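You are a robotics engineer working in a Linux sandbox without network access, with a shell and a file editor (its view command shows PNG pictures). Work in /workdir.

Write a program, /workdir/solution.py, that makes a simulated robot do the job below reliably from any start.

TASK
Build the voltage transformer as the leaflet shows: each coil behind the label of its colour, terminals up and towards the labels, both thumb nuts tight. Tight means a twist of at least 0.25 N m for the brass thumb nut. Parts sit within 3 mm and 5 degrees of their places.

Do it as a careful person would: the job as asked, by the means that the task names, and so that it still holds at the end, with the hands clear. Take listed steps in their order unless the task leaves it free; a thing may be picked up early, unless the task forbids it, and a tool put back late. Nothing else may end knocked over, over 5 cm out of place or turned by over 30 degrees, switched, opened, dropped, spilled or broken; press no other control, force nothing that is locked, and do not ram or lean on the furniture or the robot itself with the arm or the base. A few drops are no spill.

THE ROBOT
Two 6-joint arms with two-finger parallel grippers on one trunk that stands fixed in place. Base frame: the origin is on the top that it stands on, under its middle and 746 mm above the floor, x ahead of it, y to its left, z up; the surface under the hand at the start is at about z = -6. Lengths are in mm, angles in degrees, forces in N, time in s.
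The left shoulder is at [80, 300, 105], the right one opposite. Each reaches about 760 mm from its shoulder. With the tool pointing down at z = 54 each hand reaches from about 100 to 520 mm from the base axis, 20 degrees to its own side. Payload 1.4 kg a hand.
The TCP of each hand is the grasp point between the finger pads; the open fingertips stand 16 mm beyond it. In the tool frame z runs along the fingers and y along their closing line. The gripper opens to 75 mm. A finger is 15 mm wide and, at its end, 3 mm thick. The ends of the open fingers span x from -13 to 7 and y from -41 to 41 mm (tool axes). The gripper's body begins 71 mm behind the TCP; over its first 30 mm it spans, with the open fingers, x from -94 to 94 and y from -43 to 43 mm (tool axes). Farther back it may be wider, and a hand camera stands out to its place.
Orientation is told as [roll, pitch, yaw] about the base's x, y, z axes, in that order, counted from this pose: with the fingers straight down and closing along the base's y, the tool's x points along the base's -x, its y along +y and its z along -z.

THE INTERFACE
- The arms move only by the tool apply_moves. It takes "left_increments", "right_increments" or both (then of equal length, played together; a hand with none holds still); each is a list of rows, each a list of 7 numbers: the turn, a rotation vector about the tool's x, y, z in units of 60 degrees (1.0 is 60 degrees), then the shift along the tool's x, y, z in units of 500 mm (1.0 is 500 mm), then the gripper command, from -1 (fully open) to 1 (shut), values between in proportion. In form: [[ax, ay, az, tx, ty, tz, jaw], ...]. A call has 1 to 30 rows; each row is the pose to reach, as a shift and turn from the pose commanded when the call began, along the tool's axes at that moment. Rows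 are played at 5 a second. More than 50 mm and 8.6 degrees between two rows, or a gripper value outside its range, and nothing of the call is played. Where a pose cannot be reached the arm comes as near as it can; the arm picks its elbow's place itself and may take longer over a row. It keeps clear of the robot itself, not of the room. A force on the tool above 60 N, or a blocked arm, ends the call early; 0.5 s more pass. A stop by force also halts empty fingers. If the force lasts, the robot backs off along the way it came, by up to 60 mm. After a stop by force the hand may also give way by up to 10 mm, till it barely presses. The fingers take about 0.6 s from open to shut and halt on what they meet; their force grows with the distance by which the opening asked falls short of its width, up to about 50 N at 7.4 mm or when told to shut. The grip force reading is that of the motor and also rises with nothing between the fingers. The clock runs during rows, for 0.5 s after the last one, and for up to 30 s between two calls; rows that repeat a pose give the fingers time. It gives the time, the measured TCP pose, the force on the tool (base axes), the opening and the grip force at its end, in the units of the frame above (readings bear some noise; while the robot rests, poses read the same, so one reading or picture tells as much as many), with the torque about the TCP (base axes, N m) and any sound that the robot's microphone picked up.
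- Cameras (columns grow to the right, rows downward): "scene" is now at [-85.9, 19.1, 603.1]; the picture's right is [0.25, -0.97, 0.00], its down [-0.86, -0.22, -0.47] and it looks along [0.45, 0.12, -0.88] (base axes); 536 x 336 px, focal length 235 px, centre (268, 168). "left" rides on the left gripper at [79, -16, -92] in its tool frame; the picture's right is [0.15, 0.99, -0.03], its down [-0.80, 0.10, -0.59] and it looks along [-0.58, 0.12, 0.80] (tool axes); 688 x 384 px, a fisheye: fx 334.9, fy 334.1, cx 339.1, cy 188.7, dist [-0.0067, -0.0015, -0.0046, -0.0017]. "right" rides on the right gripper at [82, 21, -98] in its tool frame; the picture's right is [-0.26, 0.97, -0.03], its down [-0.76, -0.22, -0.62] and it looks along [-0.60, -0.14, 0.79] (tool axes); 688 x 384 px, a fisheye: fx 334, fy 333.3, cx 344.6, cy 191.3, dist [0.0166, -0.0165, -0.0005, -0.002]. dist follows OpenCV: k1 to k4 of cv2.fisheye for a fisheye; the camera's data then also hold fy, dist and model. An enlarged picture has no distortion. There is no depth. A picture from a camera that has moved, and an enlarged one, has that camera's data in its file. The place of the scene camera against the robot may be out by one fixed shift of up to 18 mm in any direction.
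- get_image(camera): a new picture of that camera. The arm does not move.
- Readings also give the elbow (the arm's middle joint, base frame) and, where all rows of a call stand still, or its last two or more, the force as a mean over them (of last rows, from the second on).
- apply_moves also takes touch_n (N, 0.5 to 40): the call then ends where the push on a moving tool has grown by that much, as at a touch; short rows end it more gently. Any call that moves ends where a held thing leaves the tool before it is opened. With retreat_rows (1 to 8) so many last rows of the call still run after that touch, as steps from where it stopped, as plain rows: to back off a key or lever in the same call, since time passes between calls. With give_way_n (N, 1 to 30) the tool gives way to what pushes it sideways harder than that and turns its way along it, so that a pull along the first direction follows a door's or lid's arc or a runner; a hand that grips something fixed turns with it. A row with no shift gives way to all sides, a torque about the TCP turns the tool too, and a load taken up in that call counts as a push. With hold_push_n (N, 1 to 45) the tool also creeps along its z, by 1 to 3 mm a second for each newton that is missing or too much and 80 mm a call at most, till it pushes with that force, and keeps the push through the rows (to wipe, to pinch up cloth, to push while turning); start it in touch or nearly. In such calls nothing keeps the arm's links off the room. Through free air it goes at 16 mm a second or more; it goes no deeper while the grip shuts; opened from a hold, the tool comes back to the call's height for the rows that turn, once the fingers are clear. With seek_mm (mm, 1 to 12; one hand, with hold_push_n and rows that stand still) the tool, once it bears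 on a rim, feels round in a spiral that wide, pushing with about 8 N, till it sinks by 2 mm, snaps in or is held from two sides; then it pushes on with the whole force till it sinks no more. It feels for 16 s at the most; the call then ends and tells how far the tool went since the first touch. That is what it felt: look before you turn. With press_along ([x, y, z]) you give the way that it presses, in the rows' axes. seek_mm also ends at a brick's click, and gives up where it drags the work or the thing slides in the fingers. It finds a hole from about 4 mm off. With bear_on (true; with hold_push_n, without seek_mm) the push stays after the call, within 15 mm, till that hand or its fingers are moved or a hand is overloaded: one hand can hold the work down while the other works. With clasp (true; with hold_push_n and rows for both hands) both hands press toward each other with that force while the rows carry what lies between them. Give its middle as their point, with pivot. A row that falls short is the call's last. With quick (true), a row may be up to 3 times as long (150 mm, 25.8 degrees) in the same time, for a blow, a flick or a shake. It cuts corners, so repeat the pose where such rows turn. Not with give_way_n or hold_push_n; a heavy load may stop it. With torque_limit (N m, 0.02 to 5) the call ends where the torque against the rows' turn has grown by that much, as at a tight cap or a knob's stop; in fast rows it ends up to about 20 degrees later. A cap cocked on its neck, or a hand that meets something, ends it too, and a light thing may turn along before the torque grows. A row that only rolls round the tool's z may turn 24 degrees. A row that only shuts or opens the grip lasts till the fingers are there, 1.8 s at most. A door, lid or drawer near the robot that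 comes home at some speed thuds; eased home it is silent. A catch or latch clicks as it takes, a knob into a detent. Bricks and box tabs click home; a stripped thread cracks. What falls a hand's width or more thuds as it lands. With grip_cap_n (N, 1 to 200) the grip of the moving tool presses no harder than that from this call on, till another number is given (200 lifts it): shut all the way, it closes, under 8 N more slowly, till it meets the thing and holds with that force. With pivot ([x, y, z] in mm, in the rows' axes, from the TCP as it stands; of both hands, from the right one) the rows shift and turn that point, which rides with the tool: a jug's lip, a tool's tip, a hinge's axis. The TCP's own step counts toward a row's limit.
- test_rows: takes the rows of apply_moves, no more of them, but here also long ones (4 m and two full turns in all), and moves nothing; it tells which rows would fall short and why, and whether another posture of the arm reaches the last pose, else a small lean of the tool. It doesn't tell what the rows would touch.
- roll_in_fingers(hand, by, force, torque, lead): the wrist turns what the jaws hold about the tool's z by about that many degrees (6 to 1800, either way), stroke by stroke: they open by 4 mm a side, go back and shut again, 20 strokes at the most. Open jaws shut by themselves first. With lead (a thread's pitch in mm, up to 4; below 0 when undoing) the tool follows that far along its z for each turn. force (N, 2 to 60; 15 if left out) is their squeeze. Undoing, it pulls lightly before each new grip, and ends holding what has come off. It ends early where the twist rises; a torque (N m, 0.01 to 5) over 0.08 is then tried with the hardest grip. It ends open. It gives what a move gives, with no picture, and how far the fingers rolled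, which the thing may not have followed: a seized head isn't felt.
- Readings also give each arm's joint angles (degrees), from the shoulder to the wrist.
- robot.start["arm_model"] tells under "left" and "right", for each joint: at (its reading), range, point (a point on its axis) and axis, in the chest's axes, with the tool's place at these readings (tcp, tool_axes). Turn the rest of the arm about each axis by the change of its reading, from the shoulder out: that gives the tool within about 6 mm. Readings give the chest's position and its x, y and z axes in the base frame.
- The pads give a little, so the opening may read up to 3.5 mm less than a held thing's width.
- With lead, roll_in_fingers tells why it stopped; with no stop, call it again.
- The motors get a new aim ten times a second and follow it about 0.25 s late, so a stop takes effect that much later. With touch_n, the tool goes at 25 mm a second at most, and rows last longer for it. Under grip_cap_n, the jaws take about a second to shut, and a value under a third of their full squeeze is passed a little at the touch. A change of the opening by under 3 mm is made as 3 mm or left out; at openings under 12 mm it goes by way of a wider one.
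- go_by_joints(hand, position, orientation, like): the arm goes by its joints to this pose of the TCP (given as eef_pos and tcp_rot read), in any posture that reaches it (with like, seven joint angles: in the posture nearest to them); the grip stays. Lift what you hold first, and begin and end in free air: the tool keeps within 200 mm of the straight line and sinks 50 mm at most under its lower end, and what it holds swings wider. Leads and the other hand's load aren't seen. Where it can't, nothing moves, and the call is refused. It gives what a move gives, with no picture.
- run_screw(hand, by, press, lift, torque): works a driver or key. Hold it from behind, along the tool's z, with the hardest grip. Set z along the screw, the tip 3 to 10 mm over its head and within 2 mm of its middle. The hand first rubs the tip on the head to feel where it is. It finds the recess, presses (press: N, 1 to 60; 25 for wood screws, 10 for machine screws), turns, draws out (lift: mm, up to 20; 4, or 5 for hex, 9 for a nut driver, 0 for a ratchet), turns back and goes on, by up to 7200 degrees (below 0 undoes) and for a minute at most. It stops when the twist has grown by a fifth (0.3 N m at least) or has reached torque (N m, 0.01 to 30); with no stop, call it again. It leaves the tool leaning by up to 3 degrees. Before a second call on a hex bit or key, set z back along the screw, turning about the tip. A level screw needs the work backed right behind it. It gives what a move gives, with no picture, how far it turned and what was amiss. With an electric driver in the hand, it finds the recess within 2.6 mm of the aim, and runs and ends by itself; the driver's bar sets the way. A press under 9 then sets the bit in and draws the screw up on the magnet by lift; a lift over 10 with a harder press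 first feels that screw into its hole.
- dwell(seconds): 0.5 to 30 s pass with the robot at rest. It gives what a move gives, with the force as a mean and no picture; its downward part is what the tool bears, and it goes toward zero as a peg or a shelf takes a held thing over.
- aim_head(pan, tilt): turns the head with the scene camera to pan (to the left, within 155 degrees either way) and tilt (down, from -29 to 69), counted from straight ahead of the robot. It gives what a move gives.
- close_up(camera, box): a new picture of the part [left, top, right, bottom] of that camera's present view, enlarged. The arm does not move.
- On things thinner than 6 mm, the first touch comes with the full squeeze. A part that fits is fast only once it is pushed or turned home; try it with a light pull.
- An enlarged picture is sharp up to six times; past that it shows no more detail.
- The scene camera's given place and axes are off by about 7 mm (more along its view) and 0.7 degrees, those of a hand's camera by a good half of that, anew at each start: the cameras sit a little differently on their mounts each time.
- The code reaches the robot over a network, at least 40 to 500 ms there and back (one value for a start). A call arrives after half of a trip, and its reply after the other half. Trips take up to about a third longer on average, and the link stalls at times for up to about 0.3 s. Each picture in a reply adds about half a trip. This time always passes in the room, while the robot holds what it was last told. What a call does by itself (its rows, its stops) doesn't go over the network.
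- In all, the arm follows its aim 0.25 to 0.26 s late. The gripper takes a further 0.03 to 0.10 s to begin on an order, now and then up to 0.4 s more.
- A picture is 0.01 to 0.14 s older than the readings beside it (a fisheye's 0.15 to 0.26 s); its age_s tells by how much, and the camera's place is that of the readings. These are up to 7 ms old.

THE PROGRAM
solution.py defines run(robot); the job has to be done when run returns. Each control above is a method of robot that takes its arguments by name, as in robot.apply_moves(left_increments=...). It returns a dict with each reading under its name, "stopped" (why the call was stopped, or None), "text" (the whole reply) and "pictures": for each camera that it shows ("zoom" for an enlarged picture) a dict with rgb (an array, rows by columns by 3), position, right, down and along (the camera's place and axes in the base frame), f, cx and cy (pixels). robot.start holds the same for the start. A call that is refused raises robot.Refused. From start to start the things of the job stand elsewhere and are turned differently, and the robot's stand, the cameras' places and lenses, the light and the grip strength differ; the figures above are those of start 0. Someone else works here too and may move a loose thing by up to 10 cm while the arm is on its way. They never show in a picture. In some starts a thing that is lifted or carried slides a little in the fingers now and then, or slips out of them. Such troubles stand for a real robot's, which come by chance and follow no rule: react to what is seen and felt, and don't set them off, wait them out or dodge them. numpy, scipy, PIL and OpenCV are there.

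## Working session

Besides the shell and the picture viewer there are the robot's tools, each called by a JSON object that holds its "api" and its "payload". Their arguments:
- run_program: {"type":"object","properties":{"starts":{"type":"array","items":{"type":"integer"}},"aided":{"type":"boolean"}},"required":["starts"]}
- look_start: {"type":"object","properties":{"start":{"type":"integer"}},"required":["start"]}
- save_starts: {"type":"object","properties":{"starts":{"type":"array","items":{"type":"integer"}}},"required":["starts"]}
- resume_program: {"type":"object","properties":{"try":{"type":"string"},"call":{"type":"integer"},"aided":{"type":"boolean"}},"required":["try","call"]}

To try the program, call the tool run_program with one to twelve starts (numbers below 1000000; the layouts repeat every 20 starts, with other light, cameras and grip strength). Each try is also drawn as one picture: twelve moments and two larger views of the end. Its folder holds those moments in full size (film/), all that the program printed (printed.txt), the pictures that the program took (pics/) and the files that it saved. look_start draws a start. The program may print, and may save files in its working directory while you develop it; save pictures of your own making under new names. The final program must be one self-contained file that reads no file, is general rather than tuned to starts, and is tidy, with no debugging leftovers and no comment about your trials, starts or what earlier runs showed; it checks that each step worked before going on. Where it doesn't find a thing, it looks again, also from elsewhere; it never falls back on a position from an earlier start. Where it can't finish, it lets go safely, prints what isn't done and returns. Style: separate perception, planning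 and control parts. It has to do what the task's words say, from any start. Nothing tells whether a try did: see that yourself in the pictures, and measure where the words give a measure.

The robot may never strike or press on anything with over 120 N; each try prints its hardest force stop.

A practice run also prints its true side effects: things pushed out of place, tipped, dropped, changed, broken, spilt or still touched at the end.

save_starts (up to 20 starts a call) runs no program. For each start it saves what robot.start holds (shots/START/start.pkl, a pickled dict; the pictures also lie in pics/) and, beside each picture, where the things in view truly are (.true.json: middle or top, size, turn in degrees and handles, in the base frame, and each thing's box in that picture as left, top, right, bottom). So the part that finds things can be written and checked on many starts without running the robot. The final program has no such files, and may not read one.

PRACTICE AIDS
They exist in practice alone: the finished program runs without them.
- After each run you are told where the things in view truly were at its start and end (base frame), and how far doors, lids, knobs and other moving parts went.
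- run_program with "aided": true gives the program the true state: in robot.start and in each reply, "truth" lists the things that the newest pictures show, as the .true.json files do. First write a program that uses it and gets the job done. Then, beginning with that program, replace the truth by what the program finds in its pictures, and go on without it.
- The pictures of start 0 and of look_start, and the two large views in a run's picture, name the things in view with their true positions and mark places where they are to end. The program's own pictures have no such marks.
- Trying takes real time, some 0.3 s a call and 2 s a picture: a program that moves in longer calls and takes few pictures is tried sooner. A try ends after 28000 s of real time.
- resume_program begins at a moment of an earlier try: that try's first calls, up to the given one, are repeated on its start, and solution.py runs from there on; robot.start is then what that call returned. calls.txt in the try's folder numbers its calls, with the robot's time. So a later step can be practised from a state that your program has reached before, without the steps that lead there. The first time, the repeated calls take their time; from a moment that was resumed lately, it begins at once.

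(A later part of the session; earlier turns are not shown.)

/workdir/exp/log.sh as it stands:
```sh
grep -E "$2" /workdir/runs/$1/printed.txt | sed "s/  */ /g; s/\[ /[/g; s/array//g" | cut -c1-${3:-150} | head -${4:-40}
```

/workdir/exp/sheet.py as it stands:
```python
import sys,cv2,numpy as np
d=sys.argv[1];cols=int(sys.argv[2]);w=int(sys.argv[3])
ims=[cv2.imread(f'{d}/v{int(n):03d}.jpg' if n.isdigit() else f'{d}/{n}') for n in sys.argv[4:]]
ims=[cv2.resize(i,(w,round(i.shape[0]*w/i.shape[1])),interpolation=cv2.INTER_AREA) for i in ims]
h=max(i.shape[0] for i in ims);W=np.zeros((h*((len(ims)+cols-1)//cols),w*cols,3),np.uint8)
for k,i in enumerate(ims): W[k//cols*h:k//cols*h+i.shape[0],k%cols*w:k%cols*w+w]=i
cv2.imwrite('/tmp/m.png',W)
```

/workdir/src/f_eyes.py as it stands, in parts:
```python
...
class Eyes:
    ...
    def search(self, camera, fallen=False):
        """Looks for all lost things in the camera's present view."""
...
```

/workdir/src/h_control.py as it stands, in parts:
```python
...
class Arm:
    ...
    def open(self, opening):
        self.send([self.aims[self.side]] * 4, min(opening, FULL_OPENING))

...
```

{"api": "run_program", "payload": {"starts": [12,16,5,13,14,15,10,19,9,3], "aided": true}}

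```text
start 12: the program ran to its end; ended at 1752 s after 1154 calls; force stops 0; side effects: none; picture: runs/032_start12/film.png
truly, at the start (base frame, mm): transformer core middle [627.0, 12.0, 71.0], turned -18.0 degrees; pressboard collar middle [632.0, -183.0, 1.0], turned 112.0 degrees; red coil middle [273.0, -37.0, 27.0], turned -179.0 degrees; pressboard collar middle [147.0, -161.0, 1.0], turned 133.0 degrees; blue coil middle [458.0, -228.0, 27.0], turned 140.0 degrees; iron yoke middle [655.0, -331.0, 9.0], turned 148.0 degrees; clamp bar middle [344.0, -150.0, 1.0], turned 72.0 degrees; brass thumb nut middle [760.0, -167.0, 3.0], turned -92.0 degrees; brass thumb nut middle [91.0, 32.0, 3.0], turned -90.0 degrees; transformer leaflet middle [368.0, -410.0, 129.0], turned 169.0 degrees
truly, at the end (base frame, mm): transformer core middle [452.0, -43.0, 71.0], turned -27.0 degrees; pressboard collar middle [483.0, -59.0, 40.0], turned 153.0 degrees; red coil middle [421.0, -27.0, 75.0], turned -27.0 degrees; pressboard collar middle [421.0, -27.0, 40.0], turned 153.0 degrees; blue coil middle [483.0, -60.0, 75.0], turned -27.0 degrees; iron yoke middle [452.0, -43.0, 111.0], turned 154.0 degrees; clamp bar middle [451.0, -43.0, 129.0], turned 154.0 degrees; brass thumb nut middle [421.0, -27.0, 140.0], turned -65.0 degrees; brass thumb nut middle [483.0, -59.0, 140.0], turned -4.0 degrees; transformer leaflet middle [368.0, -410.0, 129.0], turned 169.0 degrees
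                                                                                                                                                                                                                                                                                                                                                                                                                                                                                                                                                                                                                                                                                                                                                                                                                                                                                                                                                                                                                                                                                                                                                                                                                                                                                                                                                                                                                                                                                                                                                                                                                                                                                                                                                                                                                                                                                                                                                                                                                                                                                                                                                                                                                                                                                                                                                                                                                                                                                                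                                                                                                  .

start 16: the program ran to its end; ended at 1613 s after 1014 calls; force stops 0; side effects: none; picture: runs/032_start16/film.png
truly, at the start (base frame, mm): transformer core middle [398.0, 171.0, 65.0], turned -77.0 degrees; pressboard collar middle [253.0, 10.0, -5.0], turned 4.0 degrees; red coil middle [604.0, 186.0, 21.0], turned -30.0 degrees; pressboard collar middle [368.0, 3.0, -5.0], turned 111.0 degrees; blue coil middle [189.0, 165.0, 21.0], turned -116.0 degrees; iron yoke middle [-6.0, 158.0, 3.0], turned -30.0 degrees; clamp bar middle [448.0, -28.0, -5.0], turned -127.0 degrees; brass thumb nut middle [37.0, 75.0, -3.0], turned 6.0 degrees; brass thumb nut middle [778.0, 289.0, -3.0], turned 28.0 degrees; transformer leaflet middle [356.0, 406.0, 123.0], turned 13.0 degrees
truly, at the end (base frame, mm): transformer core middle [398.0, 171.0, 65.0], turned -77.0 degrees; pressboard collar middle [391.0, 206.0, 34.0], turned -78.0 degrees; red coil middle [391.0, 206.0, 69.0], turned -78.0 degrees; pressboard collar middle [406.0, 137.0, 34.0], turned 102.0 degrees; blue coil middle [406.0, 137.0, 69.0], turned -78.0 degrees; iron yoke middle [398.0, 172.0, 105.0], turned -77.0 degrees; clamp bar middle [397.0, 172.0, 123.0], turned -77.0 degrees; brass thumb nut middle [391.0, 206.0, 134.0], turned -37.0 degrees; brass thumb nut middle [406.0, 137.0, 134.0], turned 23.0 degrees; transformer leaflet middle [356.0, 406.0, 123.0], turned 13.0 degrees
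                                                                                                                                                                                                                                                                                                                                                                                                                                                                                                                                                                                                                                                                                                                                                                                                                                                                                                                                                                                                                                                                                                                                                                                                                                                                                                                                                                                                                                                                                                                                                                                                                                                                                                                                                                                                                                                                                                                                                                                                                                                                                                                                                                                                                                                                                                                                                                                                                                                                                                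                                                                                                  .

start 5: the program ran to its end; ended at 1325 s after 941 calls; force stops 0; side effects: none; picture: runs/032_start5/film.png
truly, at the start (base frame, mm): transformer core middle [426.0, -184.0, 69.0], turned -33.0 degrees; pressboard collar middle [111.0, -134.0, -1.0], turned -74.0 degrees; red coil middle [571.0, -283.0, 25.0], turned 175.0 degrees; pressboard collar middle [256.0, -331.0, -1.0], turned -64.0 degrees; blue coil middle [308.0, -5.0, 25.0], turned -19.0 degrees; iron yoke middle [226.0, 70.0, 7.0], turned 60.0 degrees; clamp bar middle [505.0, -400.0, -1.0], turned 19.0 degrees; brass thumb nut middle [119.0, 72.0, 1.0], turned 178.0 degrees; brass thumb nut middle [776.0, -347.0, 1.0], turned 61.0 degrees; transformer leaflet middle [562.0, 8.0, 127.0], turned -33.0 degrees
truly, at the end (base frame, mm): transformer core middle [425.0, -184.0, 69.0], turned -33.0 degrees; pressboard collar middle [455.0, -202.0, 38.0], turned -34.0 degrees; red coil middle [396.0, -164.0, 73.0], turned -33.0 degrees; pressboard collar middle [396.0, -164.0, 38.0], turned -33.0 degrees; blue coil middle [454.0, -203.0, 73.0], turned -33.0 degrees; iron yoke middle [426.0, -184.0, 109.0], turned -34.0 degrees; clamp bar middle [425.0, -184.0, 127.0], turned -33.0 degrees; brass thumb nut middle [455.0, -203.0, 138.0], turned 19.0 degrees; brass thumb nut middle [396.0, -164.0, 138.0], turned 29.0 degrees
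                                                                                                                                                                                                                                                                                                                                                                                                                                                                                                                                                                                                                                                                                                                                                                                                                                                                                                                                                                                                                                                                                                                                                                                                                                                                                                                                                                                                                                                                                                                                                                                                                                                                                                                                                                                                                                                                                                                                                                                                                                                                                                                                                                                                                                                                                                                                                                                                                                                                                                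                                                                                                  .

start 13: the program ran to its end; ended at 1479 s after 785 calls; force stops 0; side effects: none; picture: runs/032_start13/film.png
truly, at the start (base frame, mm): transformer core middle [341.0, 34.0, 72.0], turned -149.0 degrees; pressboard collar middle [276.0, 171.0, 1.0], turned -164.0 degrees; red coil middle [406.0, 237.0, 28.0], turned -120.0 degrees; pressboard collar middle [133.0, 83.0, 1.0], turned -58.0 degrees; blue coil middle [258.0, -107.0, 28.0], turned 19.0 degrees; iron yoke middle [655.0, 255.0, 10.0], turned 45.0 degrees; clamp bar middle [96.0, -100.0, 1.0], turned -50.0 degrees; brass thumb nut middle [536.0, 439.0, 3.0], turned -54.0 degrees; brass thumb nut middle [208.0, -148.0, 3.0], turned 55.0 degrees; transformer leaflet middle [519.0, -98.0, 129.0], turned -120.0 degrees
truly, at the end (base frame, mm): transformer core middle [341.0, 34.0, 72.0], turned -149.0 degrees; pressboard collar middle [371.0, 51.0, 40.0], turned -149.0 degrees; red coil middle [371.0, 52.0, 76.0], turned -149.0 degrees; pressboard collar middle [311.0, 17.0, 40.0], turned -149.0 degrees; blue coil middle [311.0, 16.0, 76.0], turned -149.0 degrees; iron yoke middle [340.0, 34.0, 112.0], turned -149.0 degrees; clamp bar middle [341.0, 34.0, 129.0], turned -148.0 degrees; brass thumb nut middle [311.0, 16.0, 140.0], turned -155.0 degrees; brass thumb nut middle [371.0, 52.0, 140.0], turned 73.0 degrees; transformer leaflet middle [519.0, -98.0, 129.0], turned -120.0 degrees
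                                                                                                                                                                                                                                                                                                                                                                                                                                                                                                                                                                                                                                                                                                                                                                                                                                                                                                                                                                                                                                                                                                                                                                                                                                                                                                                                                                                                                                                                                                                                                                                                                                                                                                                                                                                                                                                                                                                                                                                                                                                                                                                                                                                                                                                                                                                                                                                                                                                                                                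                                                                                                  .

start 14: the program ran to its end; ended at 1376 s after 764 calls; force stops 0; side effects: none; picture: runs/032_start14/film.png
truly, at the start (base frame, mm): transformer core middle [381.0, 43.0, 70.0], turned -154.0 degrees; pressboard collar middle [564.0, 173.0, 0.0], turned 26.0 degrees; red coil middle [175.0, 51.0, 26.0], turned -112.0 degrees; pressboard collar middle [245.0, -69.0, 0.0], turned -20.0 degrees; blue coil middle [454.0, 296.0, 26.0], turned -5.0 degrees; iron yoke middle [201.0, 271.0, 8.0], turned -61.0 degrees; clamp bar middle [86.0, -163.0, 0.0], turned -35.0 degrees; brass thumb nut middle [608.0, 405.0, 2.0], turned 13.0 degrees; brass thumb nut middle [94.0, -54.0, 2.0], turned -68.0 degrees; transformer leaflet middle [536.0, -83.0, 128.0], turned -133.0 degrees
truly, at the end (base frame, mm): transformer core middle [381.0, 43.0, 70.0], turned -154.0 degrees; pressboard collar middle [413.0, 58.0, 39.0], turned -64.0 degrees; red coil middle [413.0, 58.0, 74.0], turned -154.0 degrees; pressboard collar middle [350.0, 27.0, 39.0], turned 26.0 degrees; blue coil middle [350.0, 27.0, 74.0], turned -154.0 degrees; iron yoke middle [381.0, 43.0, 110.0], turned -153.0 degrees; clamp bar middle [382.0, 43.0, 127.0], turned -153.0 degrees; brass thumb nut middle [350.0, 28.0, 138.0], turned -91.0 degrees; brass thumb nut middle [413.0, 58.0, 138.0], turned -174.0 degrees; transformer leaflet middle [536.0, -83.0, 128.0], turned -133.0 degrees
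                                                                                                                                                                                                                                                                                                                                                                                                                                                                                                                                                                                                                                                                                                                                                                                                                                                                                                                                                                                                                                                                                                                                                                                                                                                                                                                                                                                                                                                                                                                                                                                                                                                                                                                                                                                                                                                                                                                                                                                                                                                                                                                                                                                                                                                                                                                                                                                                                                                                                                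                                                                                                  .

start 15: the program ran to its end; ended at 1300 s after 750 calls; force stops 0; side effects: none; picture: runs/032_start15/film.png
truly, at the start (base frame, mm): transformer core middle [419.0, 75.0, 66.0], turned 26.0 degrees; pressboard collar middle [726.0, 298.0, -5.0], turned 19.0 degrees; red coil middle [593.0, 84.0, 22.0], turned -138.0 degrees; pressboard collar middle [268.0, 207.0, -5.0], turned 123.0 degrees; blue coil middle [269.0, -24.0, 22.0], turned -128.0 degrees; iron yoke middle [365.0, 289.0, 4.0], turned -101.0 degrees; clamp bar middle [149.0, 0.0, -5.0], turned -6.0 degrees; brass thumb nut middle [715.0, 135.0, -3.0], turned -163.0 degrees; brass thumb nut middle [193.0, -55.0, -3.0], turned -16.0 degrees; transformer leaflet middle [504.0, -132.0, 123.0], turned -164.0 degrees
truly, at the end (base frame, mm): transformer core middle [419.0, 75.0, 66.0], turned 26.0 degrees; pressboard collar middle [388.0, 60.0, 34.0], turned -63.0 degrees; red coil middle [388.0, 61.0, 70.0], turned 26.0 degrees; pressboard collar middle [451.0, 90.0, 34.0], turned 25.0 degrees; blue coil middle [451.0, 90.0, 70.0], turned 26.0 degrees; iron yoke middle [419.0, 76.0, 106.0], turned -155.0 degrees; clamp bar middle [419.0, 75.0, 123.0], turned -153.0 degrees; brass thumb nut middle [451.0, 90.0, 134.0], turned 110.0 degrees; brass thumb nut middle [388.0, 60.0, 134.0], turned -28.0 degrees; transformer leaflet middle [504.0, -132.0, 123.0], turned -164.0 degrees
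                                                                                                                                                                                                                                                                                                                                                                                                                                                                                                                                                                                                                                                                                                                                                                                                                                                                                                                                                                                                                                                                                                                                                                                                                                                                                                                                                                                                                                                                                                                                                                                                                                                                                                                                                                                                                                                                                                                                                                                                                                                                                                                                                                                                                                                                                                                                                                                                                                                                                                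                                                                                                  .

start 10: the program ran to its end; ended at 1181 s after 751 calls; force stops 0; side effects: none; picture: runs/032_start10/film.png
truly, at the start (base frame, mm): transformer core middle [284.0, -348.0, 71.0], turned -57.0 degrees; pressboard collar middle [197.0, 86.0, 0.0], turned 91.0 degrees; red coil middle [539.0, -296.0, 27.0], turned 131.0 degrees; pressboard collar middle [478.0, -235.0, 0.0], turned 145.0 degrees; blue coil middle [398.0, -169.0, 27.0], turned 99.0 degrees; iron yoke middle [191.0, -114.0, 9.0], turned -58.0 degrees; clamp bar middle [487.0, -469.0, 0.0], turned 27.0 degrees; brass thumb nut middle [261.0, 23.0, 2.0], turned -82.0 degrees; brass thumb nut middle [695.0, -355.0, 2.0], turned -1.0 degrees; transformer leaflet middle [605.0, -6.0, 128.0], turned -47.0 degrees
truly, at the end (base frame, mm): transformer core middle [284.0, -348.0, 71.0], turned -57.0 degrees; pressboard collar middle [303.0, -377.0, 39.0], turned 124.0 degrees; red coil middle [265.0, -319.0, 75.0], turned -57.0 degrees; pressboard collar middle [265.0, -318.0, 39.0], turned -147.0 degrees; blue coil middle [303.0, -377.0, 75.0], turned -57.0 degrees; iron yoke middle [285.0, -349.0, 111.0], turned 123.0 degrees; clamp bar middle [285.0, -349.0, 128.0], turned -57.0 degrees; brass thumb nut middle [303.0, -377.0, 139.0], turned 169.0 degrees; brass thumb nut middle [265.0, -318.0, 139.0], turned -65.0 degrees
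                                                                                                                                                                                                                                                                                                                                                                                                                                                                                                                                                                                                                                                                                                                                                                                                                                                                                                                                                                                                                                                                                                                                                                                                                                                                                                                                                                                                                                                                                                                                                                                                                                                                                                                                                                                                                                                                                                                                                                                                                                                                                                                                                                                                                                                                                                                                                                                                                                                                                                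                                                                                                  .

start 19: the program ran to its end; ended at 1131 s after 771 calls; force stops 0; side effects: none; picture: runs/032_start19/film.png
truly, at the start (base frame, mm): transformer core middle [210.0, 196.0, 65.0], turned -139.0 degrees; pressboard collar middle [461.0, 414.0, -5.0], turned -165.0 degrees; red coil middle [433.0, 105.0, 21.0], turned 180.0 degrees; pressboard collar middle [303.0, 28.0, -5.0], turned 148.0 degrees; blue coil middle [520.0, 240.0, 21.0], turned -152.0 degrees; iron yoke middle [354.0, 433.0, 3.0], turned -47.0 degrees; clamp bar middle [461.0, -3.0, -5.0], turned 6.0 degrees; brass thumb nut middle [224.0, -134.0, -3.0], turned -25.0 degrees; transformer leaflet middle [652.0, 106.0, 123.0], turned -100.0 degrees
truly, at the end (base frame, mm): transformer core middle [210.0, 196.0, 65.0], turned -139.0 degrees; pressboard collar middle [183.0, 173.0, 34.0], turned -139.0 degrees; red coil middle [237.0, 219.0, 69.0], turned -139.0 degrees; pressboard collar middle [237.0, 219.0, 34.0], turned 131.0 degrees; blue coil middle [183.0, 174.0, 69.0], turned -139.0 degrees; iron yoke middle [209.0, 196.0, 105.0], turned -139.0 degrees; clamp bar middle [210.0, 197.0, 123.0], turned 41.0 degrees; brass thumb nut middle [183.0, 173.0, 134.0], turned 66.0 degrees; brass thumb nut middle [236.0, 219.0, 134.0], turned -4.0 degrees
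                                                                                                                                                                                                                                                                                                                                                                                                                                                                                                                                                                                                                                                                                                                                                                                                                                                                                                                                                                                                                                                                                                                                                                                                                                                                                                                                                                                                                                                                                                                                                                                                                                                                                                                                                                                                                                                                                                                                                                                                                                                                                                                                                                                                                                                                                                                                                                                                                                                                                                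                                                                                                  .

start 9: the program ran to its end; ended at 1177 s after 839 calls; force stops 0; side effects: none; picture: runs/032_start9/film.png
truly, at the start (base frame, mm): transformer core middle [385.0, -202.0, 71.0], turned -39.0 degrees; pressboard collar middle [454.0, -112.0, 0.0], turned 91.0 degrees; red coil middle [174.0, -83.0, 27.0], turned 8.0 degrees; pressboard collar middle [282.0, -447.0, 0.0], turned -103.0 degrees; blue coil middle [491.0, -319.0, 27.0], turned -11.0 degrees; iron yoke middle [227.0, -278.0, 9.0], turned 12.0 degrees; clamp bar middle [686.0, -213.0, 0.0], turned -134.0 degrees; brass thumb nut middle [247.0, 51.0, 2.0], turned -40.0 degrees; brass thumb nut middle [579.0, -155.0, 2.0], turned 8.0 degrees; transformer leaflet middle [530.0, 54.0, 128.0], turned -39.0 degrees
truly, at the end (base frame, mm): transformer core middle [374.0, -194.0, 71.0], turned -40.0 degrees; pressboard collar middle [401.0, -217.0, 39.0], turned 140.0 degrees; red coil middle [346.0, -172.0, 75.0], turned -40.0 degrees; pressboard collar middle [347.0, -171.0, 39.0], turned -40.0 degrees; blue coil middle [401.0, -217.0, 75.0], turned -40.0 degrees; iron yoke middle [374.0, -194.0, 111.0], turned 140.0 degrees; clamp bar middle [373.0, -194.0, 128.0], turned 141.0 degrees; brass thumb nut middle [400.0, -217.0, 139.0], turned -139.0 degrees; brass thumb nut middle [347.0, -172.0, 139.0], turned -9.0 degrees
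                                                                                                                                                                                                                                                                                                                                                                                                                                                                                                                                                                                                                                                                                                                                                                                                                                                                                                                                                                                                                                                                                                                                                                                                                                                                                                                                                                                                                                                                                                                                                                                                                                                                                                                                                                                                                                                                                                                                                                                                                                                                                                                                                                                                                                                                                                                                                                                                                                                                                                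                                                                                                  .

start 3: the program ran to its end; ended at 1266 s after 929 calls; force stops 0; side effects: none; picture: runs/032_start3/film.png
truly, at the start (base frame, mm): transformer core middle [296.0, -214.0, 75.0], turned -49.0 degrees; pressboard collar middle [154.0, 54.0, 4.0], turned 117.0 degrees; red coil middle [534.0, -231.0, 31.0], turned 8.0 degrees; pressboard collar middle [253.0, -337.0, 4.0], turned -157.0 degrees; blue coil middle [240.0, -24.0, 31.0], turned -17.0 degrees; iron yoke middle [436.0, -131.0, 13.0], turned -9.0 degrees; clamp bar middle [427.0, -397.0, 4.0], turned 129.0 degrees; brass thumb nut middle [75.0, -87.0, 6.0], turned -101.0 degrees; brass thumb nut middle [585.0, -396.0, 6.0], turned 55.0 degrees; transformer leaflet middle [526.0, -7.0, 132.0], turned -39.0 degrees
truly, at the end (base frame, mm): transformer core middle [296.0, -214.0, 75.0], turned -49.0 degrees; pressboard collar middle [273.0, -188.0, 43.0], turned 41.0 degrees; red coil middle [273.0, -187.0, 79.0], turned -49.0 degrees; blue coil middle [319.0, -240.0, 79.0], turned -49.0 degrees; iron yoke middle [295.0, -214.0, 115.0], turned -49.0 degrees; clamp bar middle [295.0, -214.0, 132.0], turned 131.0 degrees; brass thumb nut middle [319.0, -240.0, 143.0], turned 71.0 degrees; brass thumb nut middle [273.0, -188.0, 143.0], turned 80.0 degrees
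                                                                                                                                                                                                                                                                                                                                                                                                                                                                                                                                                                                                                                                                                                                                                                                                                                                                                                                                                                                                                                                                                                                                                                                                                                                                                                                                                                                                                                                                                                                                                                                                                                                                                                                                                                                                                                                                                                                                                                                                                                                                                                                                                                                                                                                                                                                                                                                                                                                                                                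                                                                                                  .
```

```bash
cd /workdir; for s in 12 16 5 13 14 15 10 19 9 3; do echo "== $s guards $(grep -c guard runs/032_start$s/printed.txt)"; exp/log.sh 032_start$s "Setback|SLIP|NOTE|drag |EXC|Stopped|built|isn't clear" 170 14; done
```

```text
== 12 guards 1
68s drag left [588.96 31.17 85.84] [-55.71 22.27 0. ] [-29.19 34.85 2.99 -103.38 10.64 4.71]
Setback in fitting the collar: the core isn't where it was
83s drag right [590.64 28.43 85.86] [-53.1 -27.94 0. ] [21.83 51.88 -27.05 -78.3 45.41 25.26]
122s drag right [551.79 -0.95 84.4 ] [-53.86 -26.43 0. ] [20.62 40.12 -6.54 -87.6 44.07 25.03]
164s drag left [504.8 -25.99 87.94] [-47.06 37.22 0. ] [-38.64 33.35 -8.66 -71.44 12.36 11.26]
206s drag left [466.22 3.39 88.38] [-46.72 37.65 0. ] [-38.26 22.6 7.44 -77.05 10.31 9.53]
Setback in fitting the collar: the arm has no clear path
218s drag right [466.68 -0.33 86.59] [-55.3 -23.27 0. ] [28.18 25.08 8.29 -79.31 29.77 23.89]
259s drag right [675.49 -176.03 10.67] [-59.84 4.35 0. ] [9.26 57.68 -31.35 -59.81 -8. -100.85]
887s drag right [719.48 -345.52 21.41] [-56.47 20.29 0. ] [-1.2 69.2 -55.03 -62.61 -14.48 -11.81]
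Setback in fitting the yoke: the yoke isn't where it was
1913s drag right [772.86 -157.46 14.71] [-59.99 1.14 0. ] [9.83 75.58 -51.15 -82.88 -9.47 -95.52]
1938s drag right [758.28 -165.73 10.85] [-56.61 19.89 0. ] [13.73 73.94 -50.53 -74.52 -27.22 -109.63]
The transformer is built and both thumb nuts are tight.
== 16 guards 42
Setback in fitting the collar: it gets no further
Setback in fitting the blue coil: the blue coil isn't where it was
Setback in fitting the yoke: it can't be seen how the yoke sits in the fingers
904s drag left [784.75 283.87 13.29] [-55.83 -21.98 0. ] [-2.35 76.25 -52.19 -80.89 20.78 102.29]
933s drag left [722.71 264.11 13.33] [-56.11 -21.26 0. ] [-12.62 69.41 -38.97 -84.78 28.64 -71.76]
The transformer is built and both thumb nuts are tight.
== 5 guards 3
Setback in fitting the red coil: the left camera can't see the core
Setback in fitting the red coil: the left camera can't see the core
Setback in fitting the red coil: the left camera can't see the core
NOTE 589 stopped in row 5 (right hand): the held thing left the tool; the commanded pose is now the measured one
787s SLIP thumb nut [112.29 69.51 26.97]
Setback in fitting the thumb nut: the thumb nut slipped out of the fingers
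1435s drag right [783.78 -347.39 14.37] [-55.49 22.82 0. ] [-3.41 76.06 -52.78 -81.11 -16.46 -99.65]
The transformer is built and both thumb nuts are tight.
== 13 guards 0
Setback in fitting the yoke: it can't be seen how the yoke sits in the fingers
The transformer is built and both thumb nuts are tight.
== 14 guards 6
Setback in fitting the blue coil: the blue coil isn't where it was
The transformer is built and both thumb nuts are tight.
== 15 guards 0
The transformer is built and both thumb nuts are tight.
== 10 guards 0
The transformer is built and both thumb nuts are tight.
== 19 guards 0
Setback in fitting the collar: the collar isn't where it was
The transformer is built and both thumb nuts are tight.
== 9 guards 4
NOTE 271 stopped in row 7 (right hand): the held thing left the tool; the commanded pose is now the measured one
328s SLIP red coil [152.83 -87.06 40.9 ]
Setback in fitting the red coil: the red coil slipped out of the fingers
NOTE 455 right hand out of reach, approached as far as the arm can: row 1 (row 1: the arm can't take that pose from this posture; short by 0.0 mm and 3.0 degrees)
The transformer is built and both thumb nuts are tight.
== 3 guards 1
Setback in fitting the thumb nut: the thumb nut doesn't go on
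The transformer is built and both thumb nuts are tight.
```

```bash
cd /workdir && grep -n -B12 -m1 "core isn't" runs/032_start12/printed.txt | sed "s/  */ /g; s/\[ /[/g" | cut -c1-150; echo; exp/log.sh 032_start16 "route col|guard|Setback" 210 22
```

```text
74- miss [-0.13 -0.09 -0.02 0.25 -0.21 0.89] chi 1
75- [32] follow thumb nut scene sup 0.77 n 106 col 0.89 d [0.08 -0.24 0.01 0.5 -0.01 0.47]
76- miss [0.08 -0.24 0.01 0.5 -0.01 0.47] chi 0
77- [33] follow thumb nut scene sup 0.83 n 109 col 0.79 d [0.15 0.23 0. 0.45 0.05 -0.15]
78- miss [0.15 0.23 0. 0.45 0.05 -0.15] chi 0
79- [34] follow clamp bar scene sup 1.00 n 170 col 0.91 d [0.01 0.02 -0.01 0.41 1.21 0.42]
80- miss [0.01 0.02 -0.01 0.41 1.21 0.42] chi 1
81- [35] follow yoke scene sup 0.96 n 188 col 0.85 d [-0.22 0.19 -0.05 -0.35 -0.05 -0.28]
82- miss [-0.22 0.19 -0.05 -0.35 -0.05 -0.28] chi 1
83-68s drag left [588.96 31.17 85.84] [-55.71 22.27 0. ] [-29.19 34.85 2.99 -103.38 10.64 4.71]
84-70s travel lag [4.19 0.11 -3.36]
85- [36] follow core left sup 0.31 n 121 col 0.61 d [-0.74 -1.89 -0.4 11.45 -9.82 22.14]
86:Setback in fitting the collar: the core isn't where it was

73s route collar 2.0 69 [('left', ([361., -2.]), 42, 0.4, 0, 0), ('left', ([401., 132.]), 42, 1.6, 12, 0)]
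90s route collar 1.4 2 [('left', ([402., 132.]), 42, 1.4, 12, 0)]
153s route collar 1.9 66 [('left', ([247., 7.]), -30, 0.5, 0, 0), ('left', ([387., 201.]), -30, 1.5, 12, 0)]
173s guard left [5. 15. 26. -43. -33. 98.] left hand would fall short: row 9, 10, 11, 12, 13, 14, 15, 16 (row 9: joint 6 at its end (1 is at the shoulder); short by 13.0 mm 
176s route collar 1.8 110 [('left', ([280., 60.]), -31, 0.1, 0, 0), ('left', ([280., 60.]), -30, 0.3, 0, 0), ('left', ([386., 201.]), -30, 1.5, 12, 0)]
192s route collar 1.7 61 [('left', ([281., 60.]), -30, 0.3, 0, 0), ('left', ([386., 201.]), -30, 1.5, 12, 0)]
210s guard left [5. 14. 27. -44. -33. 98.] left hand would fall short: row 9, 10, 11, 12, 13, 14, 15, 16 (row 9: joint 6 at its end (1 is at the shoulder); short by 12.0 mm 
213s route collar 1.9 115 [('left', ([280., 60.]), -31, 0.1, 0, 1), ('left', ([280., 60.]), -30, 0.3, 0, 0), ('left', ([386., 201.]), -30, 1.5, 12, 0)]
230s route collar 1.7 61 [('left', ([282., 61.]), -30, 0.3, 0, 0), ('left', ([385., 201.]), -30, 1.5, 12, 0)]
246s guard left [6. 14. 27. -45. -33. 98.] left hand would fall short: row 9, 10, 11, 12, 13, 14, 15, 16 (row 9: joint 6 at its end (1 is at the shoulder); short by 11.0 mm 
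249s route collar 1.9 114 [('left', ([280., 60.]), -31, 0.2, 0, 1), ('left', ([280., 60.]), -30, 0.3, 0, 0), ('left', ([385., 201.]), -30, 1.5, 12, 0)]
266s route collar 1.7 61 [('left', ([282., 61.]), -30, 0.3, 0, 0), ('left', ([385., 201.]), -30, 1.5, 12, 0)]
287s guard left [5. 14. 26. -43. -33. 99.] left hand would fall short: row 9, 10, 11, 12, 13, 14, 15, 16 (row 9: joint 6 at its end (1 is at the shoulder); short by 12.0 mm 
290s route collar 1.9 113 [('left', ([280., 60.]), -31, 0.2, 0, 1), ('left', ([280., 60.]), -30, 0.3, 0, 0), ('left', ([385., 201.]), -30, 1.5, 12, 0)]
307s route collar 1.7 61 [('left', ([282., 61.]), -30, 0.3, 0, 0), ('left', ([385., 201.]), -30, 1.5, 12, 0)]
326s guard left [6. 14. 27. -44. -33. 98.] left hand would fall short: row 9, 10, 11, 12, 13, 14, 15, 16 (row 9: joint 6 at its end (1 is at the shoulder); short by 11.0 mm 
329s route collar 1.9 104 [('left', ([140., -100.]), -31, 0.2, 0, 1), ('left', ([140., -100.]), -30, 0.3, 0, 0), ('left', ([385., 201.]), -30, 1.5, 12, 0)]
351s route collar 1.7 65 [('left', ([139., -100.]), -30, 0.3, 0, 0), ('left', ([385., 201.]), -30, 1.5, 12, 0)]
371s route collar 1.3 1 [('left', ([385., 201.]), -31, 1.3, 12, 0)]
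Setback in fitting the collar: it gets no further
Setback in fitting the blue coil: the blue coil isn't where it was
669s guard left [-123. -23. 58. -32. 21. 94.] left hand would fall short: row 13, 14, 15, 16 (row 13: the arm would meet the robot's body; short by 22.0 mm and 0.0 degrees; no 
```

```bash
cd /workdir && awk '/route red coil/{p=1} /seated red/{exit} p' runs/032_start5/printed.txt | grep -E "route|lower|Setback|follow core left|red coil scene" | sed "s/  */ /g; s/\[ /[/g; s/array//g" | cut -c1-170 | head -50
```

```text
311s route red coil 4.1 48 [('right', ([569., -282.]), 36, 2.2, 0, 0), ('right', ([200., -100.]), 36, 0.4, 0, 0), ('left', ([200., -100.]), 54, 0.7, 0, 0), ('left', ([393
329s route red coil 1.6 38 [('right', ([200., -100.]), 36, 0.1, 0, 0), ('left', ([200., -100.]), 54, 0.7, 0, 0), ('left', ([393., -163.]), 54, 0.9, 0, 0)]
349s route red coil 1.5 9 [('left', ([199., -100.]), 54, 0.7, 0, 0), ('left', ([391., -163.]), 54, 0.9, 0, 0)]
367s route red coil 0.4 1 [('left', ([391., -163.]), 53, 0.4, 0, 0)]
 [169] follow red coil scene sup 1.00 n 47 col 0.68 d [0.22 0.02 0.06 0.11 1.64 0.03]
 [172] follow red coil scene sup 1.00 n 48 col 0.52 d [0.12 0.01 -0.12 -0.03 -0.66 -0.09]
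388s lower [0.43 -0.42 0.31 0.35 2.01 66.51] goal 71.4 lag [0.34 -1.16 4.64] [6.8, -11.2, 0.9]
392s lower [0.4 -1.24 0.53 0.3 2.59 58.09] goal 57.8 lag [-1.39 -1.98 0.22] [6.3, -8.3, 0.6]
395s lower [-0.38 -2.01 0.29 3.3 0.46 62.64] goal 56.1 lag [-2.41 0.32 -6.34] [-7.0, 10.9, -7.0]
399s lower [0.05 -0.96 0.15 1.17 -0.1 58.56] goal 56.7 lag [-0.62 0.62 -1.67] [-6.8, 11.4, -6.9]
403s lower [-0.16 -0.66 0.03 0.78 -0.12 57.37] goal 56.1 lag [-0.57 0.26 -1.15] [-7.6, 11.9, -7.9]
Setback in fitting the red coil: the left camera can't see the core
422s route red coil 2.9 1 [('left', ([391., -163.]), 48, 2.9, 0, 0)]
 [186] follow red coil scene sup 1.00 n 90 col 0.73 d [-0. -0.06 -0.34 0.04 -1.24 -0.38]
 [189] follow red coil scene sup 0.97 n 79 col 0.61 d [-0.12 -0.1 -0.06 -0.31 0.8 0.68]
441s lower [0.32 0.22 0.17 -1.1 0.84 71.59] goal 72.0 lag [0.59 -0.97 0.46] [7.2, -12.3, 1.6]
444s lower [0.11 -0.21 0.16 0.34 0.19 59.81] goal 59.3 lag [-0.24 0.04 -0.43] [8.4, -11.8, 0.8]
447s lower [0.04 -0.22 0.03 -0. -0.07 55.69] goal 56.1 lag [0.19 0.02 0.42] [7.5, -11.2, 1.4]
Setback in fitting the red coil: the left camera can't see the core
463s route red coil 4.6 1 [('left', ([391., -163.]), 49, 4.6, 0, 0)]
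 [201] follow red coil scene sup 0.99 n 88 col 0.72 d [0.01 -0.09 -0.06 -0.1 -0.12 -0.27]
 [204] follow red coil scene sup 0.97 n 74 col 0.59 d [-0.07 -0.1 0.18 0.16 0.95 0.93]
482s lower [0.29 0.63 0.39 -1.74 2.05 68.13] goal 72.5 lag [-0.01 -2.16 4.41] [7.5, -13.0, 1.2]
486s lower [0.33 0.72 0.46 -2.84 2.25 57. ] goal 58.3 lag [1.06 -2.7 1.42] [9.0, -12.3, 0.5]
491s lower [0.12 0.07 0.41 -0.35 0.98 54.42] goal 56.1 lag [-0.28 -0.83 1.73] [6.6, -12.5, 0.5]
Setback in fitting the red coil: the left camera can't see the core
510s route red coil 1.1 24 [('left', ([260., -60.]), 49, 0.1, 0, 0), ('right', ([260., -60.]), 42, 0.4, 0, 0), ('right', ([391., -163.]), 42, 0.6, 0, 0)]
528s route red coil 1.0 10 [('right', ([261., -61.]), 42, 0.4, 0, 0), ('right', ([392., -162.]), 42, 0.6, 0, 0)]
546s route red coil 0.2 1 [('right', ([391., -162.]), 43, 0.2, 0, 0)]
560s lower [-0.93 0.73 -0.38 -0.89 -3.25 70.99] goal 72.1 lag [2.29 0.53 0.93] [4.1, 3.9, -0.1]
563s lower [-0.25 -0.72 -0.36 -0.54 -0.22 59.26] goal 59.2 lag [0.12 -0.08 0.21] [5.1, 4.1, -0.4]
565s lower [-0.3 -0.86 -0.22 1.3 -0.18 57.29] goal 56.1 lag [-1.02 2.11 -1.04] [3.6, 5.5, -0.5]
567s lower [-0.1 -0.54 -0.4 1.98 -0.67 56.47] goal 56.1 lag [-1.22 1.47 -0.24] [-2.4, -1.4, -6.3]
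569s lower [-0.07 -0.2 -0.24 1.09 -0.53 56.03] goal 56.1 lag [-0.51 0.85 0.17] [1.9, 1.6, -3.4]
571s lower [-0.06 -0.22 -0.25 1. -0.57 56.11] goal 56.1 lag [-0.03 0.31 -0.12] [1.2, 0.9, -2.9]
574s lower [-0.07 0.08 -0.03 -0.01 -0.01 55.6 ] goal 56.1 lag [-0.01 -0.02 0.4 ] [1.9, 1.4, -4.2]
577s lower [0.07 -1.74 0.34 0.48 -0.38 42.75] goal 50.6 lag [0.93 -0.28 0.79] [4.0, 3.7, -0.4]
581s lower [0.31 -0.57 0.2 -0.69 0.8 36.55] goal 34.8 lag [0.37 -0.5 -1.39] [-0.2, 1.3, -0.1]
585s lower [0.31 -0.19 0.01 -0.35 -0.35 28.72] goal 28.5 lag [0.72 0.27 0.08] [1.1, 3.2, -0.9]
589s lower [-0.1 0.21 -0.02 0.29 0.47 21.12] goal 20.7 lag [-0.68 -0.24 -0.45] [-2.9, -2.1, -3.2]
593s lower [-0.17 0.46 -0.15 0.12 -0.22 14.35] goal 13.1 lag [-0.32 0.33 -1.14] [-1.1, 2.3, 0.0]
597s lower [0. 0.33 0.02 0.01 -0.9 5.5 ] goal 6.3 lag [0.59 -0.73 0.33] [4.5, 3.9, -1.2]
600s lower [-0.04 0.34 0.15 -1.22 -0.1 1.77] goal -1.5 lag [0.03 -0.27 -2.73] [1.3, 0.2, 1.2]
```

```bash
cd /workdir && grep -n -E "follow core scene|seated|route|SLIP|NOTE|Setback|twists|stroke" runs/032_start9/printed.txt | sed "s/  */ /g; s/\[ /[/g; s/array//g" | cut -c1-150 | head -60; python3 - <<'E'
import re
for i,l in enumerate(open('/workdir/runs/032_start9/printed.txt')):
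    m=re.search(r'follow core (\w+) sup (\S+) .* d \[(.*)\]',l)
    if m:
        d=list(map(float,m[3].split()))
        if max(abs(d[3]),abs(d[4]))>3 and i>80: print(i,l.strip())
E
```

```text
61: [24] follow core scene sup 0.83 n 768 col 0.86 d [-0.1 -0.08 0.02 0.27 0.2 0.32]
63: [25] follow core scene sup 0.84 n 768 col 0.86 d [-0.06 -0.03 0.02 0.05 0.12 0.22]
81:68s route collar 2.6 94 [('right', ([455., -116.]), 30, 0.4, 0, 0), ('right', ([412., -227.]), 30, 2.2, 23, 0)]
92:82s route collar 2.1 2 [('right', ([412., -227.]), 30, 2.1, 23, 0)]
95: [39] follow core scene sup 0.85 n 768 col 0.85 d [-0.05 -0.04 0.02 -0.09 -0.09 0.37]
142:120s seated collar True [0.17 -0.05 0.27 0.27 0.13 0.39]
145: [63] follow core scene sup 0.82 n 816 col 0.67 d [-0.07 -0.02 -0.02 -0.08 -0.22 0.41]
161:131s route collar 1.7 62 [('right', ([282., -450.]), -30, 0.3, 0, 0), ('right', ([358., -183.]), -30, 1.5, 12, 0)]
172:147s route collar 1.3 1 [('right', ([358., -183.]), -30, 1.3, 12, 0)]
236:207s seated collar True [-1.07 1.24 0.08 -0.11 0.21 2.21]
239: [107] follow core scene sup 0.81 n 904 col 0.38 d [-0.05 -0.04 0.09 -0.1 -0.16 0.59]
253:218s route blue coil 1.0 6 [('right', ([490., -322.]), 30, 0.3, 0, 0), ('right', ([412., -227.]), 30, 0.8, 0, 0)]
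264:235s route blue coil 0.6 1 [('right', ([412., -227.]), 32, 0.6, 0, 0)]
267: [119] follow core scene sup 0.82 n 904 col 0.38 d [-0.06 -0.04 0.03 -0.09 -0.12 0.61]
342:301s seated blue coil True [0. -0.1 -0.02 -0.03 -0.41 0.16]
345: [157] follow core scene sup 0.83 n 1015 col 0.37 d [-0.12 -0.03 -0.1 -0.27 0.45 0.62]
358:311s route red coil 1.3 22 [('right', ([175., -85.]), 42, 0.5, 0, 0), ('right', ([357., -183.]), 42, 0.9, 0, 0)]
368:NOTE 271 stopped in row 7 (right hand): the held thing left the tool; the commanded pose is now the measured one
369:328s SLIP red coil [152.83 -87.06 40.9 ]
370:Setback in fitting the red coil: the red coil slipped out of the fingers
373: [166] follow core scene sup 0.83 n 1015 col 0.37 d [-0.11 -0.03 -0.03 -0.23 0.24 0.66]
399:353s route red coil 2.7 29 [('right', ([161., -87.]), 36, 1.6, 0, 0), ('right', ([357., -183.]), 36, 1.1, 0, 0)]
410:373s route red coil 0.9 1 [('right', ([357., -183.]), 36, 0.9, 0, 0)]
566:557s seated red coil True [0.04 -0.39 -0.55 -0.57 -0.41 -0.51]
569: [256] follow core scene sup 0.82 n 1057 col 0.32 d [-0.11 -0. 0.19 -7.69 -0.35 0.77]
579:563s route yoke 3.4 22 [('right', ([227., -280.]), -12, 0.8, 0, 0), ('right', ([378., -200.]), -12, 2.6, 0, 0)]
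590:578s route yoke 3.0 1 [('right', ([378., -200.]), -12, 3.0, 0, 0)]
667:NOTE 455 right hand out of reach, approached as far as the arm can: row 1 (row 1: the arm can't take that pose from this posture; short by 0.0 mm 
671:649s seated yoke True [0.09 0.23 0.04 1.12 -0.42 -0.44]
674: [305] follow core scene sup 0.86 n 1035 col 0.36 d [-0.16 0.09 0.25 -3.23 -0.93 0.6 ]
682:657s route clamp bar 5.2 24 [('right', ([686., -217.]), 42, 2.6, 0, 0), ('right', ([376., -198.]), 42, 2.6, 0, 0)]
693:676s route clamp bar 2.0 1 [('right', ([376., -198.]), 42, 2.0, 0, 0)]
745:729s seated clamp bar True [0.04 -0.04 0.55 0.03 -0.01 0.1 ]
748: [339] follow core scene sup 0.83 n 1086 col 0.24 d [-0.18 0.08 0.04 -1.77 -0.28 0.36]
754:736s route thumb nut 1.6 121 [('right', ([249., 49.]), 24, 0.2, 0, 0), ('right', ([402., -220.]), 24, 1.4, 0, 0)]
765:751s route thumb nut 1.3 8 [('right', ([402., -220.]), 24, 1.3, 0, 0)]
797:785s seated thumb nut True [0.11 0.04 0. -0.31 -0.33 6.05]
798:786s stroke right 72.0 36.0
869:1319s twists [0. 0.13 0.13 0.08 0.18 0.1 0.11 0.12 0.12 0.14 0.15 0.13 0.19 0.31 0.29 0.32 0.33 0.37 0.29]
874:1359s twists [0. 0.09 0.07 0.26 0.41 0.4 0.45 0.39 0.61 0.62]
878: [399] follow core scene sup 0.81 n 1158 col 0.23 d [-0.01 -0. -0.34 -0.96 -0.93 0.84]
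882:1370s route thumb nut 2.2 124 [('right', ([579., -159.]), 36, 0.6, 0, 0), ('right', ([348., -174.]), 36, 1.6, 0, 0)]
891:1387s route thumb nut 1.5 10 [('right', ([348., -174.]), 36, 1.5, 0, 0)]
943:1443s seated thumb nut True [-0.01 0.03 -0. 0.12 -0.1 6.03]
944:1444s stroke right 66.0 18.000000000000014
1015:1853s twists [0. 0.11 0.11 0.08 0.12 0.11 0.11 0.09 0.09 0.08 0.13 0.09 0.1 0.13 0.15]
1020:1892s twists [0. 0.08 0.09 0.13 0.19 0.4 0.46 0.48 0.57 0.58]
546 [246] follow core right sup 0.76 n 352 col 0.70 d [ 0.12 -0.24 -0.33 -5.2  -0.28  0.32]
550 [248] follow core right sup 0.76 n 354 col 0.70 d [ 0.03 -0.44 -0.04 -3.17  0.31  0.36]
568 [256] follow core scene sup 0.82 n 1057 col 0.32 d [-0.11 -0.    0.19 -7.69 -0.35  0.77]
592 [266] follow core right sup 0.84 n 624 col 0.53 d [-0.3  -0.12  0.1  -6.21 -0.53  0.03]
673 [305] follow core scene sup 0.86 n 1035 col 0.36 d [-0.16  0.09  0.25 -3.23 -0.93  0.6 ]
```

```bash
cd /workdir && sed -n '410,566p' runs/032_start9/printed.txt | grep -E "lower" | sed "s/  */ /g; s/\[ /[/g; s/array//g" | cut -c6-130; sed -n '590,671p' runs/032_start9/printed.txt | grep -E "lower" | sed "s/  */ /g; s/\[ /[/g; s/array//g" | cut -c6-130 | tail -9
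```

```text
lower [-0.16 -0.01 -0.11 0.5 0.83 70.91] goal 71.8 lag [-1.05 -0.37 0.56] [5.8, 4.4, -0.3]
lower [-0.24 -0.04 -0.1 0.53 0.23 59.41] goal 59.1 lag [-0.44 -0.28 -0.13] [5.4, 4.8, -1.1]
lower [-0.18 -0.07 -0.06 0.72 0.71 57.18] goal 56.1 lag [-0.87 -0.76 -1.07] [4.6, 3.0, -0.8]
lower [-0.12 -0.07 -0.01 0.73 0.32 56.26] goal 56.1 lag [-1.06 0.77 -0.25] [3.4, 3.3, -1.5]
lower [0.13 -0.82 -0.11 2.72 0.04 52.17] goal 50.6 lag [-1.41 1.57 -1.23] [3.6, 4.0, -0.5]
lower [0.1 -0.96 -0.11 2.98 -0.16 51.03] goal 48.7 lag [-1.52 1.08 -1.82] [2.4, 2.4, -1.6]
lower [-0.05 -1.55 -0.08 3.12 -0.62 44.27] goal 43.0 lag [-0.96 1.26 -1.29] [3.8, 3.0, -1.0]
lower [0.09 -1.23 -0.17 3.2 -0.62 39.94] goal 36.3 lag [-1.16 2.43 -3.05] [1.0, 0.4, -0.6]
lower [0.15 -1.29 -0.24 3.26 -0.27 35.87] goal 31.9 lag [-1.48 1.41 -3.72] [2.7, 1.0, -1.1]
lower [-0.41 -1.23 -0.32 3.29 -0.1 31.18] goal 27.9 lag [-1.79 0.98 -3.31] [-3.8, -3.9, -6.4]
lower [-0.44 -0.99 -0.24 3.46 -0.24 25.38] goal 23.2 lag [-1.9 1.36 -2.68] [6.4, 3.3, -1.8]
lower [-0.08 -1.31 -0.36 3.57 0.42 21.95] goal 17.4 lag [-2.01 0.98 -4.13] [6.5, 1.6, -1.7]
lower [0.07 -0.76 -0.22 3.33 0.56 18.79] goal 14.0 lag [-2.45 1.08 -4.48] [4.4, 1.6, 0.3]
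lower [0.19 -1. -0.16 3.4 0.49 15.03] goal 10.8 lag [-2.04 1.18 -4.12] [8.6, 1.4, -1.3]
lower [0.18 -0.8 -0.23 3.37 0.56 13.73] goal 7.0 lag [-2.33 1.54 -6.38] [5.8, 0.0, -0.7]
lower [0.29 -0.88 -0.24 3.45 0.5 11.93] goal 5.7 lag [-2.2 1.35 -5.92] [5.4, -1.3, -0.7]
lower [0.37 -1.2 -0. 3.73 0.5 11.43] goal 3.9 lag [-2.22 1.06 -7. ] [5.5, -4.0, 0.0]
lower [0.15 -1.01 0.09 3.39 0.55 9.57] goal 2.4 lag [-2.3 1.34 -6.94] [0.7, -8.0, -4.5]
lower [-0.08 -0.7 0.04 3.11 0.49 9.54] goal 1.6 lag [-2.48 1.56 -7.87] [-0.4, -8.4, -6.4]
lower [-0.11 -0.74 0.02 3.14 0.43 9.39] goal 0.5 lag [-2.13 0.96 -8.63] [5.5, -7.2, -3.0]
lower [-0.05 -0.81 0. 3.24 0.42 8.78] goal -0.6 lag [-2.41 1.4 -9.32] [8.3, -3.8, -0.5]
lower [-0.07 -0.88 0.13 3.15 0.44 7.02] goal -2.2 lag [-1.91 1.07 -8.71] [6.5, -3.0, -1.6]
lower [-0.28 -0.95 0.51 3.23 0.13 7.09] goal -1.0 lag [-1.9 1.42 -7.78] [3.4, -6.8, -5.4]
lower [-0.19 -0.8 0.07 2.97 0.33 7.24] goal -1.9 lag [-2. 1.28 -9.25] [7.6, -5.0, -1.9]
lower [-0.23 -0.81 0.05 3.08 0.3 7.16] goal -2.8 lag [-2.2 1.28 -9.79] [6.8, -5.5, -3.1]
lower [-0.09 -0.65 0.14 2.58 0.37 6.05] goal -3.8 lag [-1.39 0.76 -9.79] [11.9, -2.6, -1.2]
lower [0.01 -0.3 0.19 0.83 0.49 6.61] goal -1.5 lag [-0.05 -0.47 -8.39] [4.7, -7.1, -7.4]
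lower [0.15 -0.56 -0.08 1.77 0.69 6.58] goal -2.4 lag [-0.31 0.21 -8.74] [2.8, -8.2, -6.0]
lower [0.19 -0.48 0.37 2.15 0.52 6.45] goal -3.4 lag [-1.37 0.39 -9.77] [11.2, -1.5, -1.0]
lower [0.23 -0.48 -0.01 2.31 0.59 6.38] goal -4.5 lag [-1.39 0.84 -10.45] [3.9, -9.0, -4.2]
lower [0.15 -0.46 0.14 2.34 0.45 6.22] goal -5.5 lag [-1.68 0.7 -11.67] [7.9, -7.5, 0.0]
lower [0.15 -0.54 -0.22 0.42 0.28 4.46] goal -6.5 lag [1.34 -1.2 -11.12] [5.2, -9.1, -3.3]
lower [-0. -0.98 -0.38 -1.08 -0.23 6.65] goal -1.5 lag [3.46 -2.06 -8.83] [-0.3, -8.0, -7.7]
lower [0.2 -1.08 -0.36 -0.23 -0.12 6.36] goal -2.3 lag [1.58 -0.84 -9.05] [0.9, -6.3, -8.2]
lower [0.04 -0.95 -0.01 1.04 -0.44 5.82] goal -3.5 lag [0.89 -0.43 -9.38] [-0.8, -6.2, -5.9]
lower [0.16 -0.91 -0.22 1.46 -0.65 4.85] goal -4.5 lag [0.16 1.06 -9.36] [-0.5, -4.8, -5.0]
lower [-0.22 0.22 -0.22 0.9 0.58 42.52] goal 41.6 lag [1.02 -0. -0.7 ] [5.9, 3.3, -0.4]
lower [-0.23 0.21 -0.26 0.66 0.31 35.63] goal 34.5 lag [0.74 0.47 -1.09] [6.0, 3.5, -0.7]
lower [-0.11 0.18 -0.29 0.47 -0.01 32.05] goal 27.6 lag [0.28 0.32 -4. ] [-0.5, 0.0, -0.1]
lower [0.13 0.04 -0.09 0.11 1.29 26.49] goal 24.1 lag [0.9 1.08 -2.6 ] [4.1, 3.3, -0.3]
lower [0.13 -0.07 -0.1 0.04 1.22 21.33] goal 18.5 lag [0.67 0.94 -2.9 ] [1.3, 2.3, -0.6]
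lower [-0. -0.29 -0.05 0.29 0.63 16.79] goal 13.3 lag [0.66 0.15 -3.2 ] [-1.6, 0.8, -1.3]
lower [-0.08 -0.4 -0.01 0.14 -0.1 11.51] goal 8.8 lag [-0.29 0.2 -2.7 ] [-1.6, 2.1, -0.1]
lower [-0.02 -0.31 0.06 0.36 -0.13 5.04] goal 3.5 lag [0.5 -1.13 -1.9 ] [2.7, 2.9, -0.9]
lower [-0.13 -0.16 0.02 0.1 -0.28 1.18] goal -1.5 lag [0.08 -0.43 -2.55] [2.4, 1.6, -0.4]
```

```bash
cd /workdir && sed -n '399,450p' runs/032_start9/printed.txt | grep -E "inspect|follow" | sed "s/  */ /g; s/\[ /[/g; s/array//g" | cut -c1-130; python3 exp/sheet.py runs/032_start9 2 620 198 199
```

```text
 [174] follow red coil right sup 1.00 n 178 col 0.92 d [0.1 -0.06 -0.52 0.42 -0.62 -0.15]
 [175] follow red coil right sup 0.97 n 197 col 0.72 d [0.02 0.04 -0.04 -0.28 -0.1 0.28]
 [176] follow red coil right sup 0.95 n 172 col 0.50 d [0.01 0.02 0.37 -0.71 0.14 0.12]
 [177] inspect red coil right sup 0.91 n 166 col 0.46 d [0.11 0.19 0.05 2.45 0.14 -1.33]
 [178] inspect red coil right sup 0.90 n 166 col 0.63 d [0.03 -0.04 0. 0.07 -0.03 0. ]
 [179] follow core right sup 0.77 n 397 col 0.34 d [0.12 -0.17 0.09 0.87 1.22 1.11]
 [180] inspect red coil right sup 0.89 n 166 col 0.62 d [-0.01 -0.03 -0.02 -0.03 -0.03 0.02]
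 [181] follow core right sup 0.77 n 329 col 0.37 d [-0.09 -0.03 0.06 0.42 -0.07 0.21]
 [182] follow core right sup 0.81 n 270 col 0.25 d [0.04 -0.12 0.01 0.84 -0.02 0.63]
 [183] inspect red coil right sup 0.92 n 166 col 0.60 d [0.01 -0.01 0. -0.01 -0.02 0.01]
 [184] follow core right sup 0.75 n 257 col 0.21 d [0.01 -0.03 0. -0.03 -0.02 0. ]
 [185] inspect red coil right sup 0.92 n 166 col 0.59 d [-0.01 -0.02 0.01 0. -0. -0. ]
 [186] follow core right sup 0.73 n 263 col 0.21 d [0.01 -0.03 0.09 -0.22 0.29 0.08]
 [187] inspect red coil right sup 0.93 n 166 col 0.60 d [-0.01 -0.01 0. 0.01 -0. -0. ]
 [188] follow core right sup 0.77 n 263 col 0.21 d [0.02 0. 0.05 0.13 0.03 0.23]
 [189] inspect red coil right sup 0.92 n 166 col 0.59 d [-0. -0.01 -0.01 -0.01 -0.01 0. ]
 [190] follow core right sup 0.77 n 272 col 0.21 d [-0.07 0.04 -0.11 0. -0.53 -0.06]
 [191] inspect red coil right sup 0.91 n 166 col 0.57 d [0.03 -0.12 0.02 0.08 0.01 0.01]
 [192] follow core right sup 0.77 n 274 col 0.21 d [0.02 0. 0. -0.03 0.21 -0.45]
 [193] inspect red coil right sup 0.92 n 166 col 0.57 d [-0.02 -0.01 -0.02 0.01 -0.01 0. ]
 [194] follow core right sup 0.77 n 302 col 0.22 d [0.05 0.03 0.01 -0.33 0.27 0.24]
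 [195] inspect red coil right sup 0.90 n 159 col 0.57 d [-0.03 -0.75 0.02 0.63 -0.01 -0.09]
 [196] follow core right sup 0.79 n 311 col 0.23 d [-0.09 0.08 0.2 -0.97 -0.08 -0.55]
 [197] inspect red coil right sup 0.90 n 160 col 0.59 d [-0.04 -0.27 -0.06 0.21 -0.02 -0.04]
```

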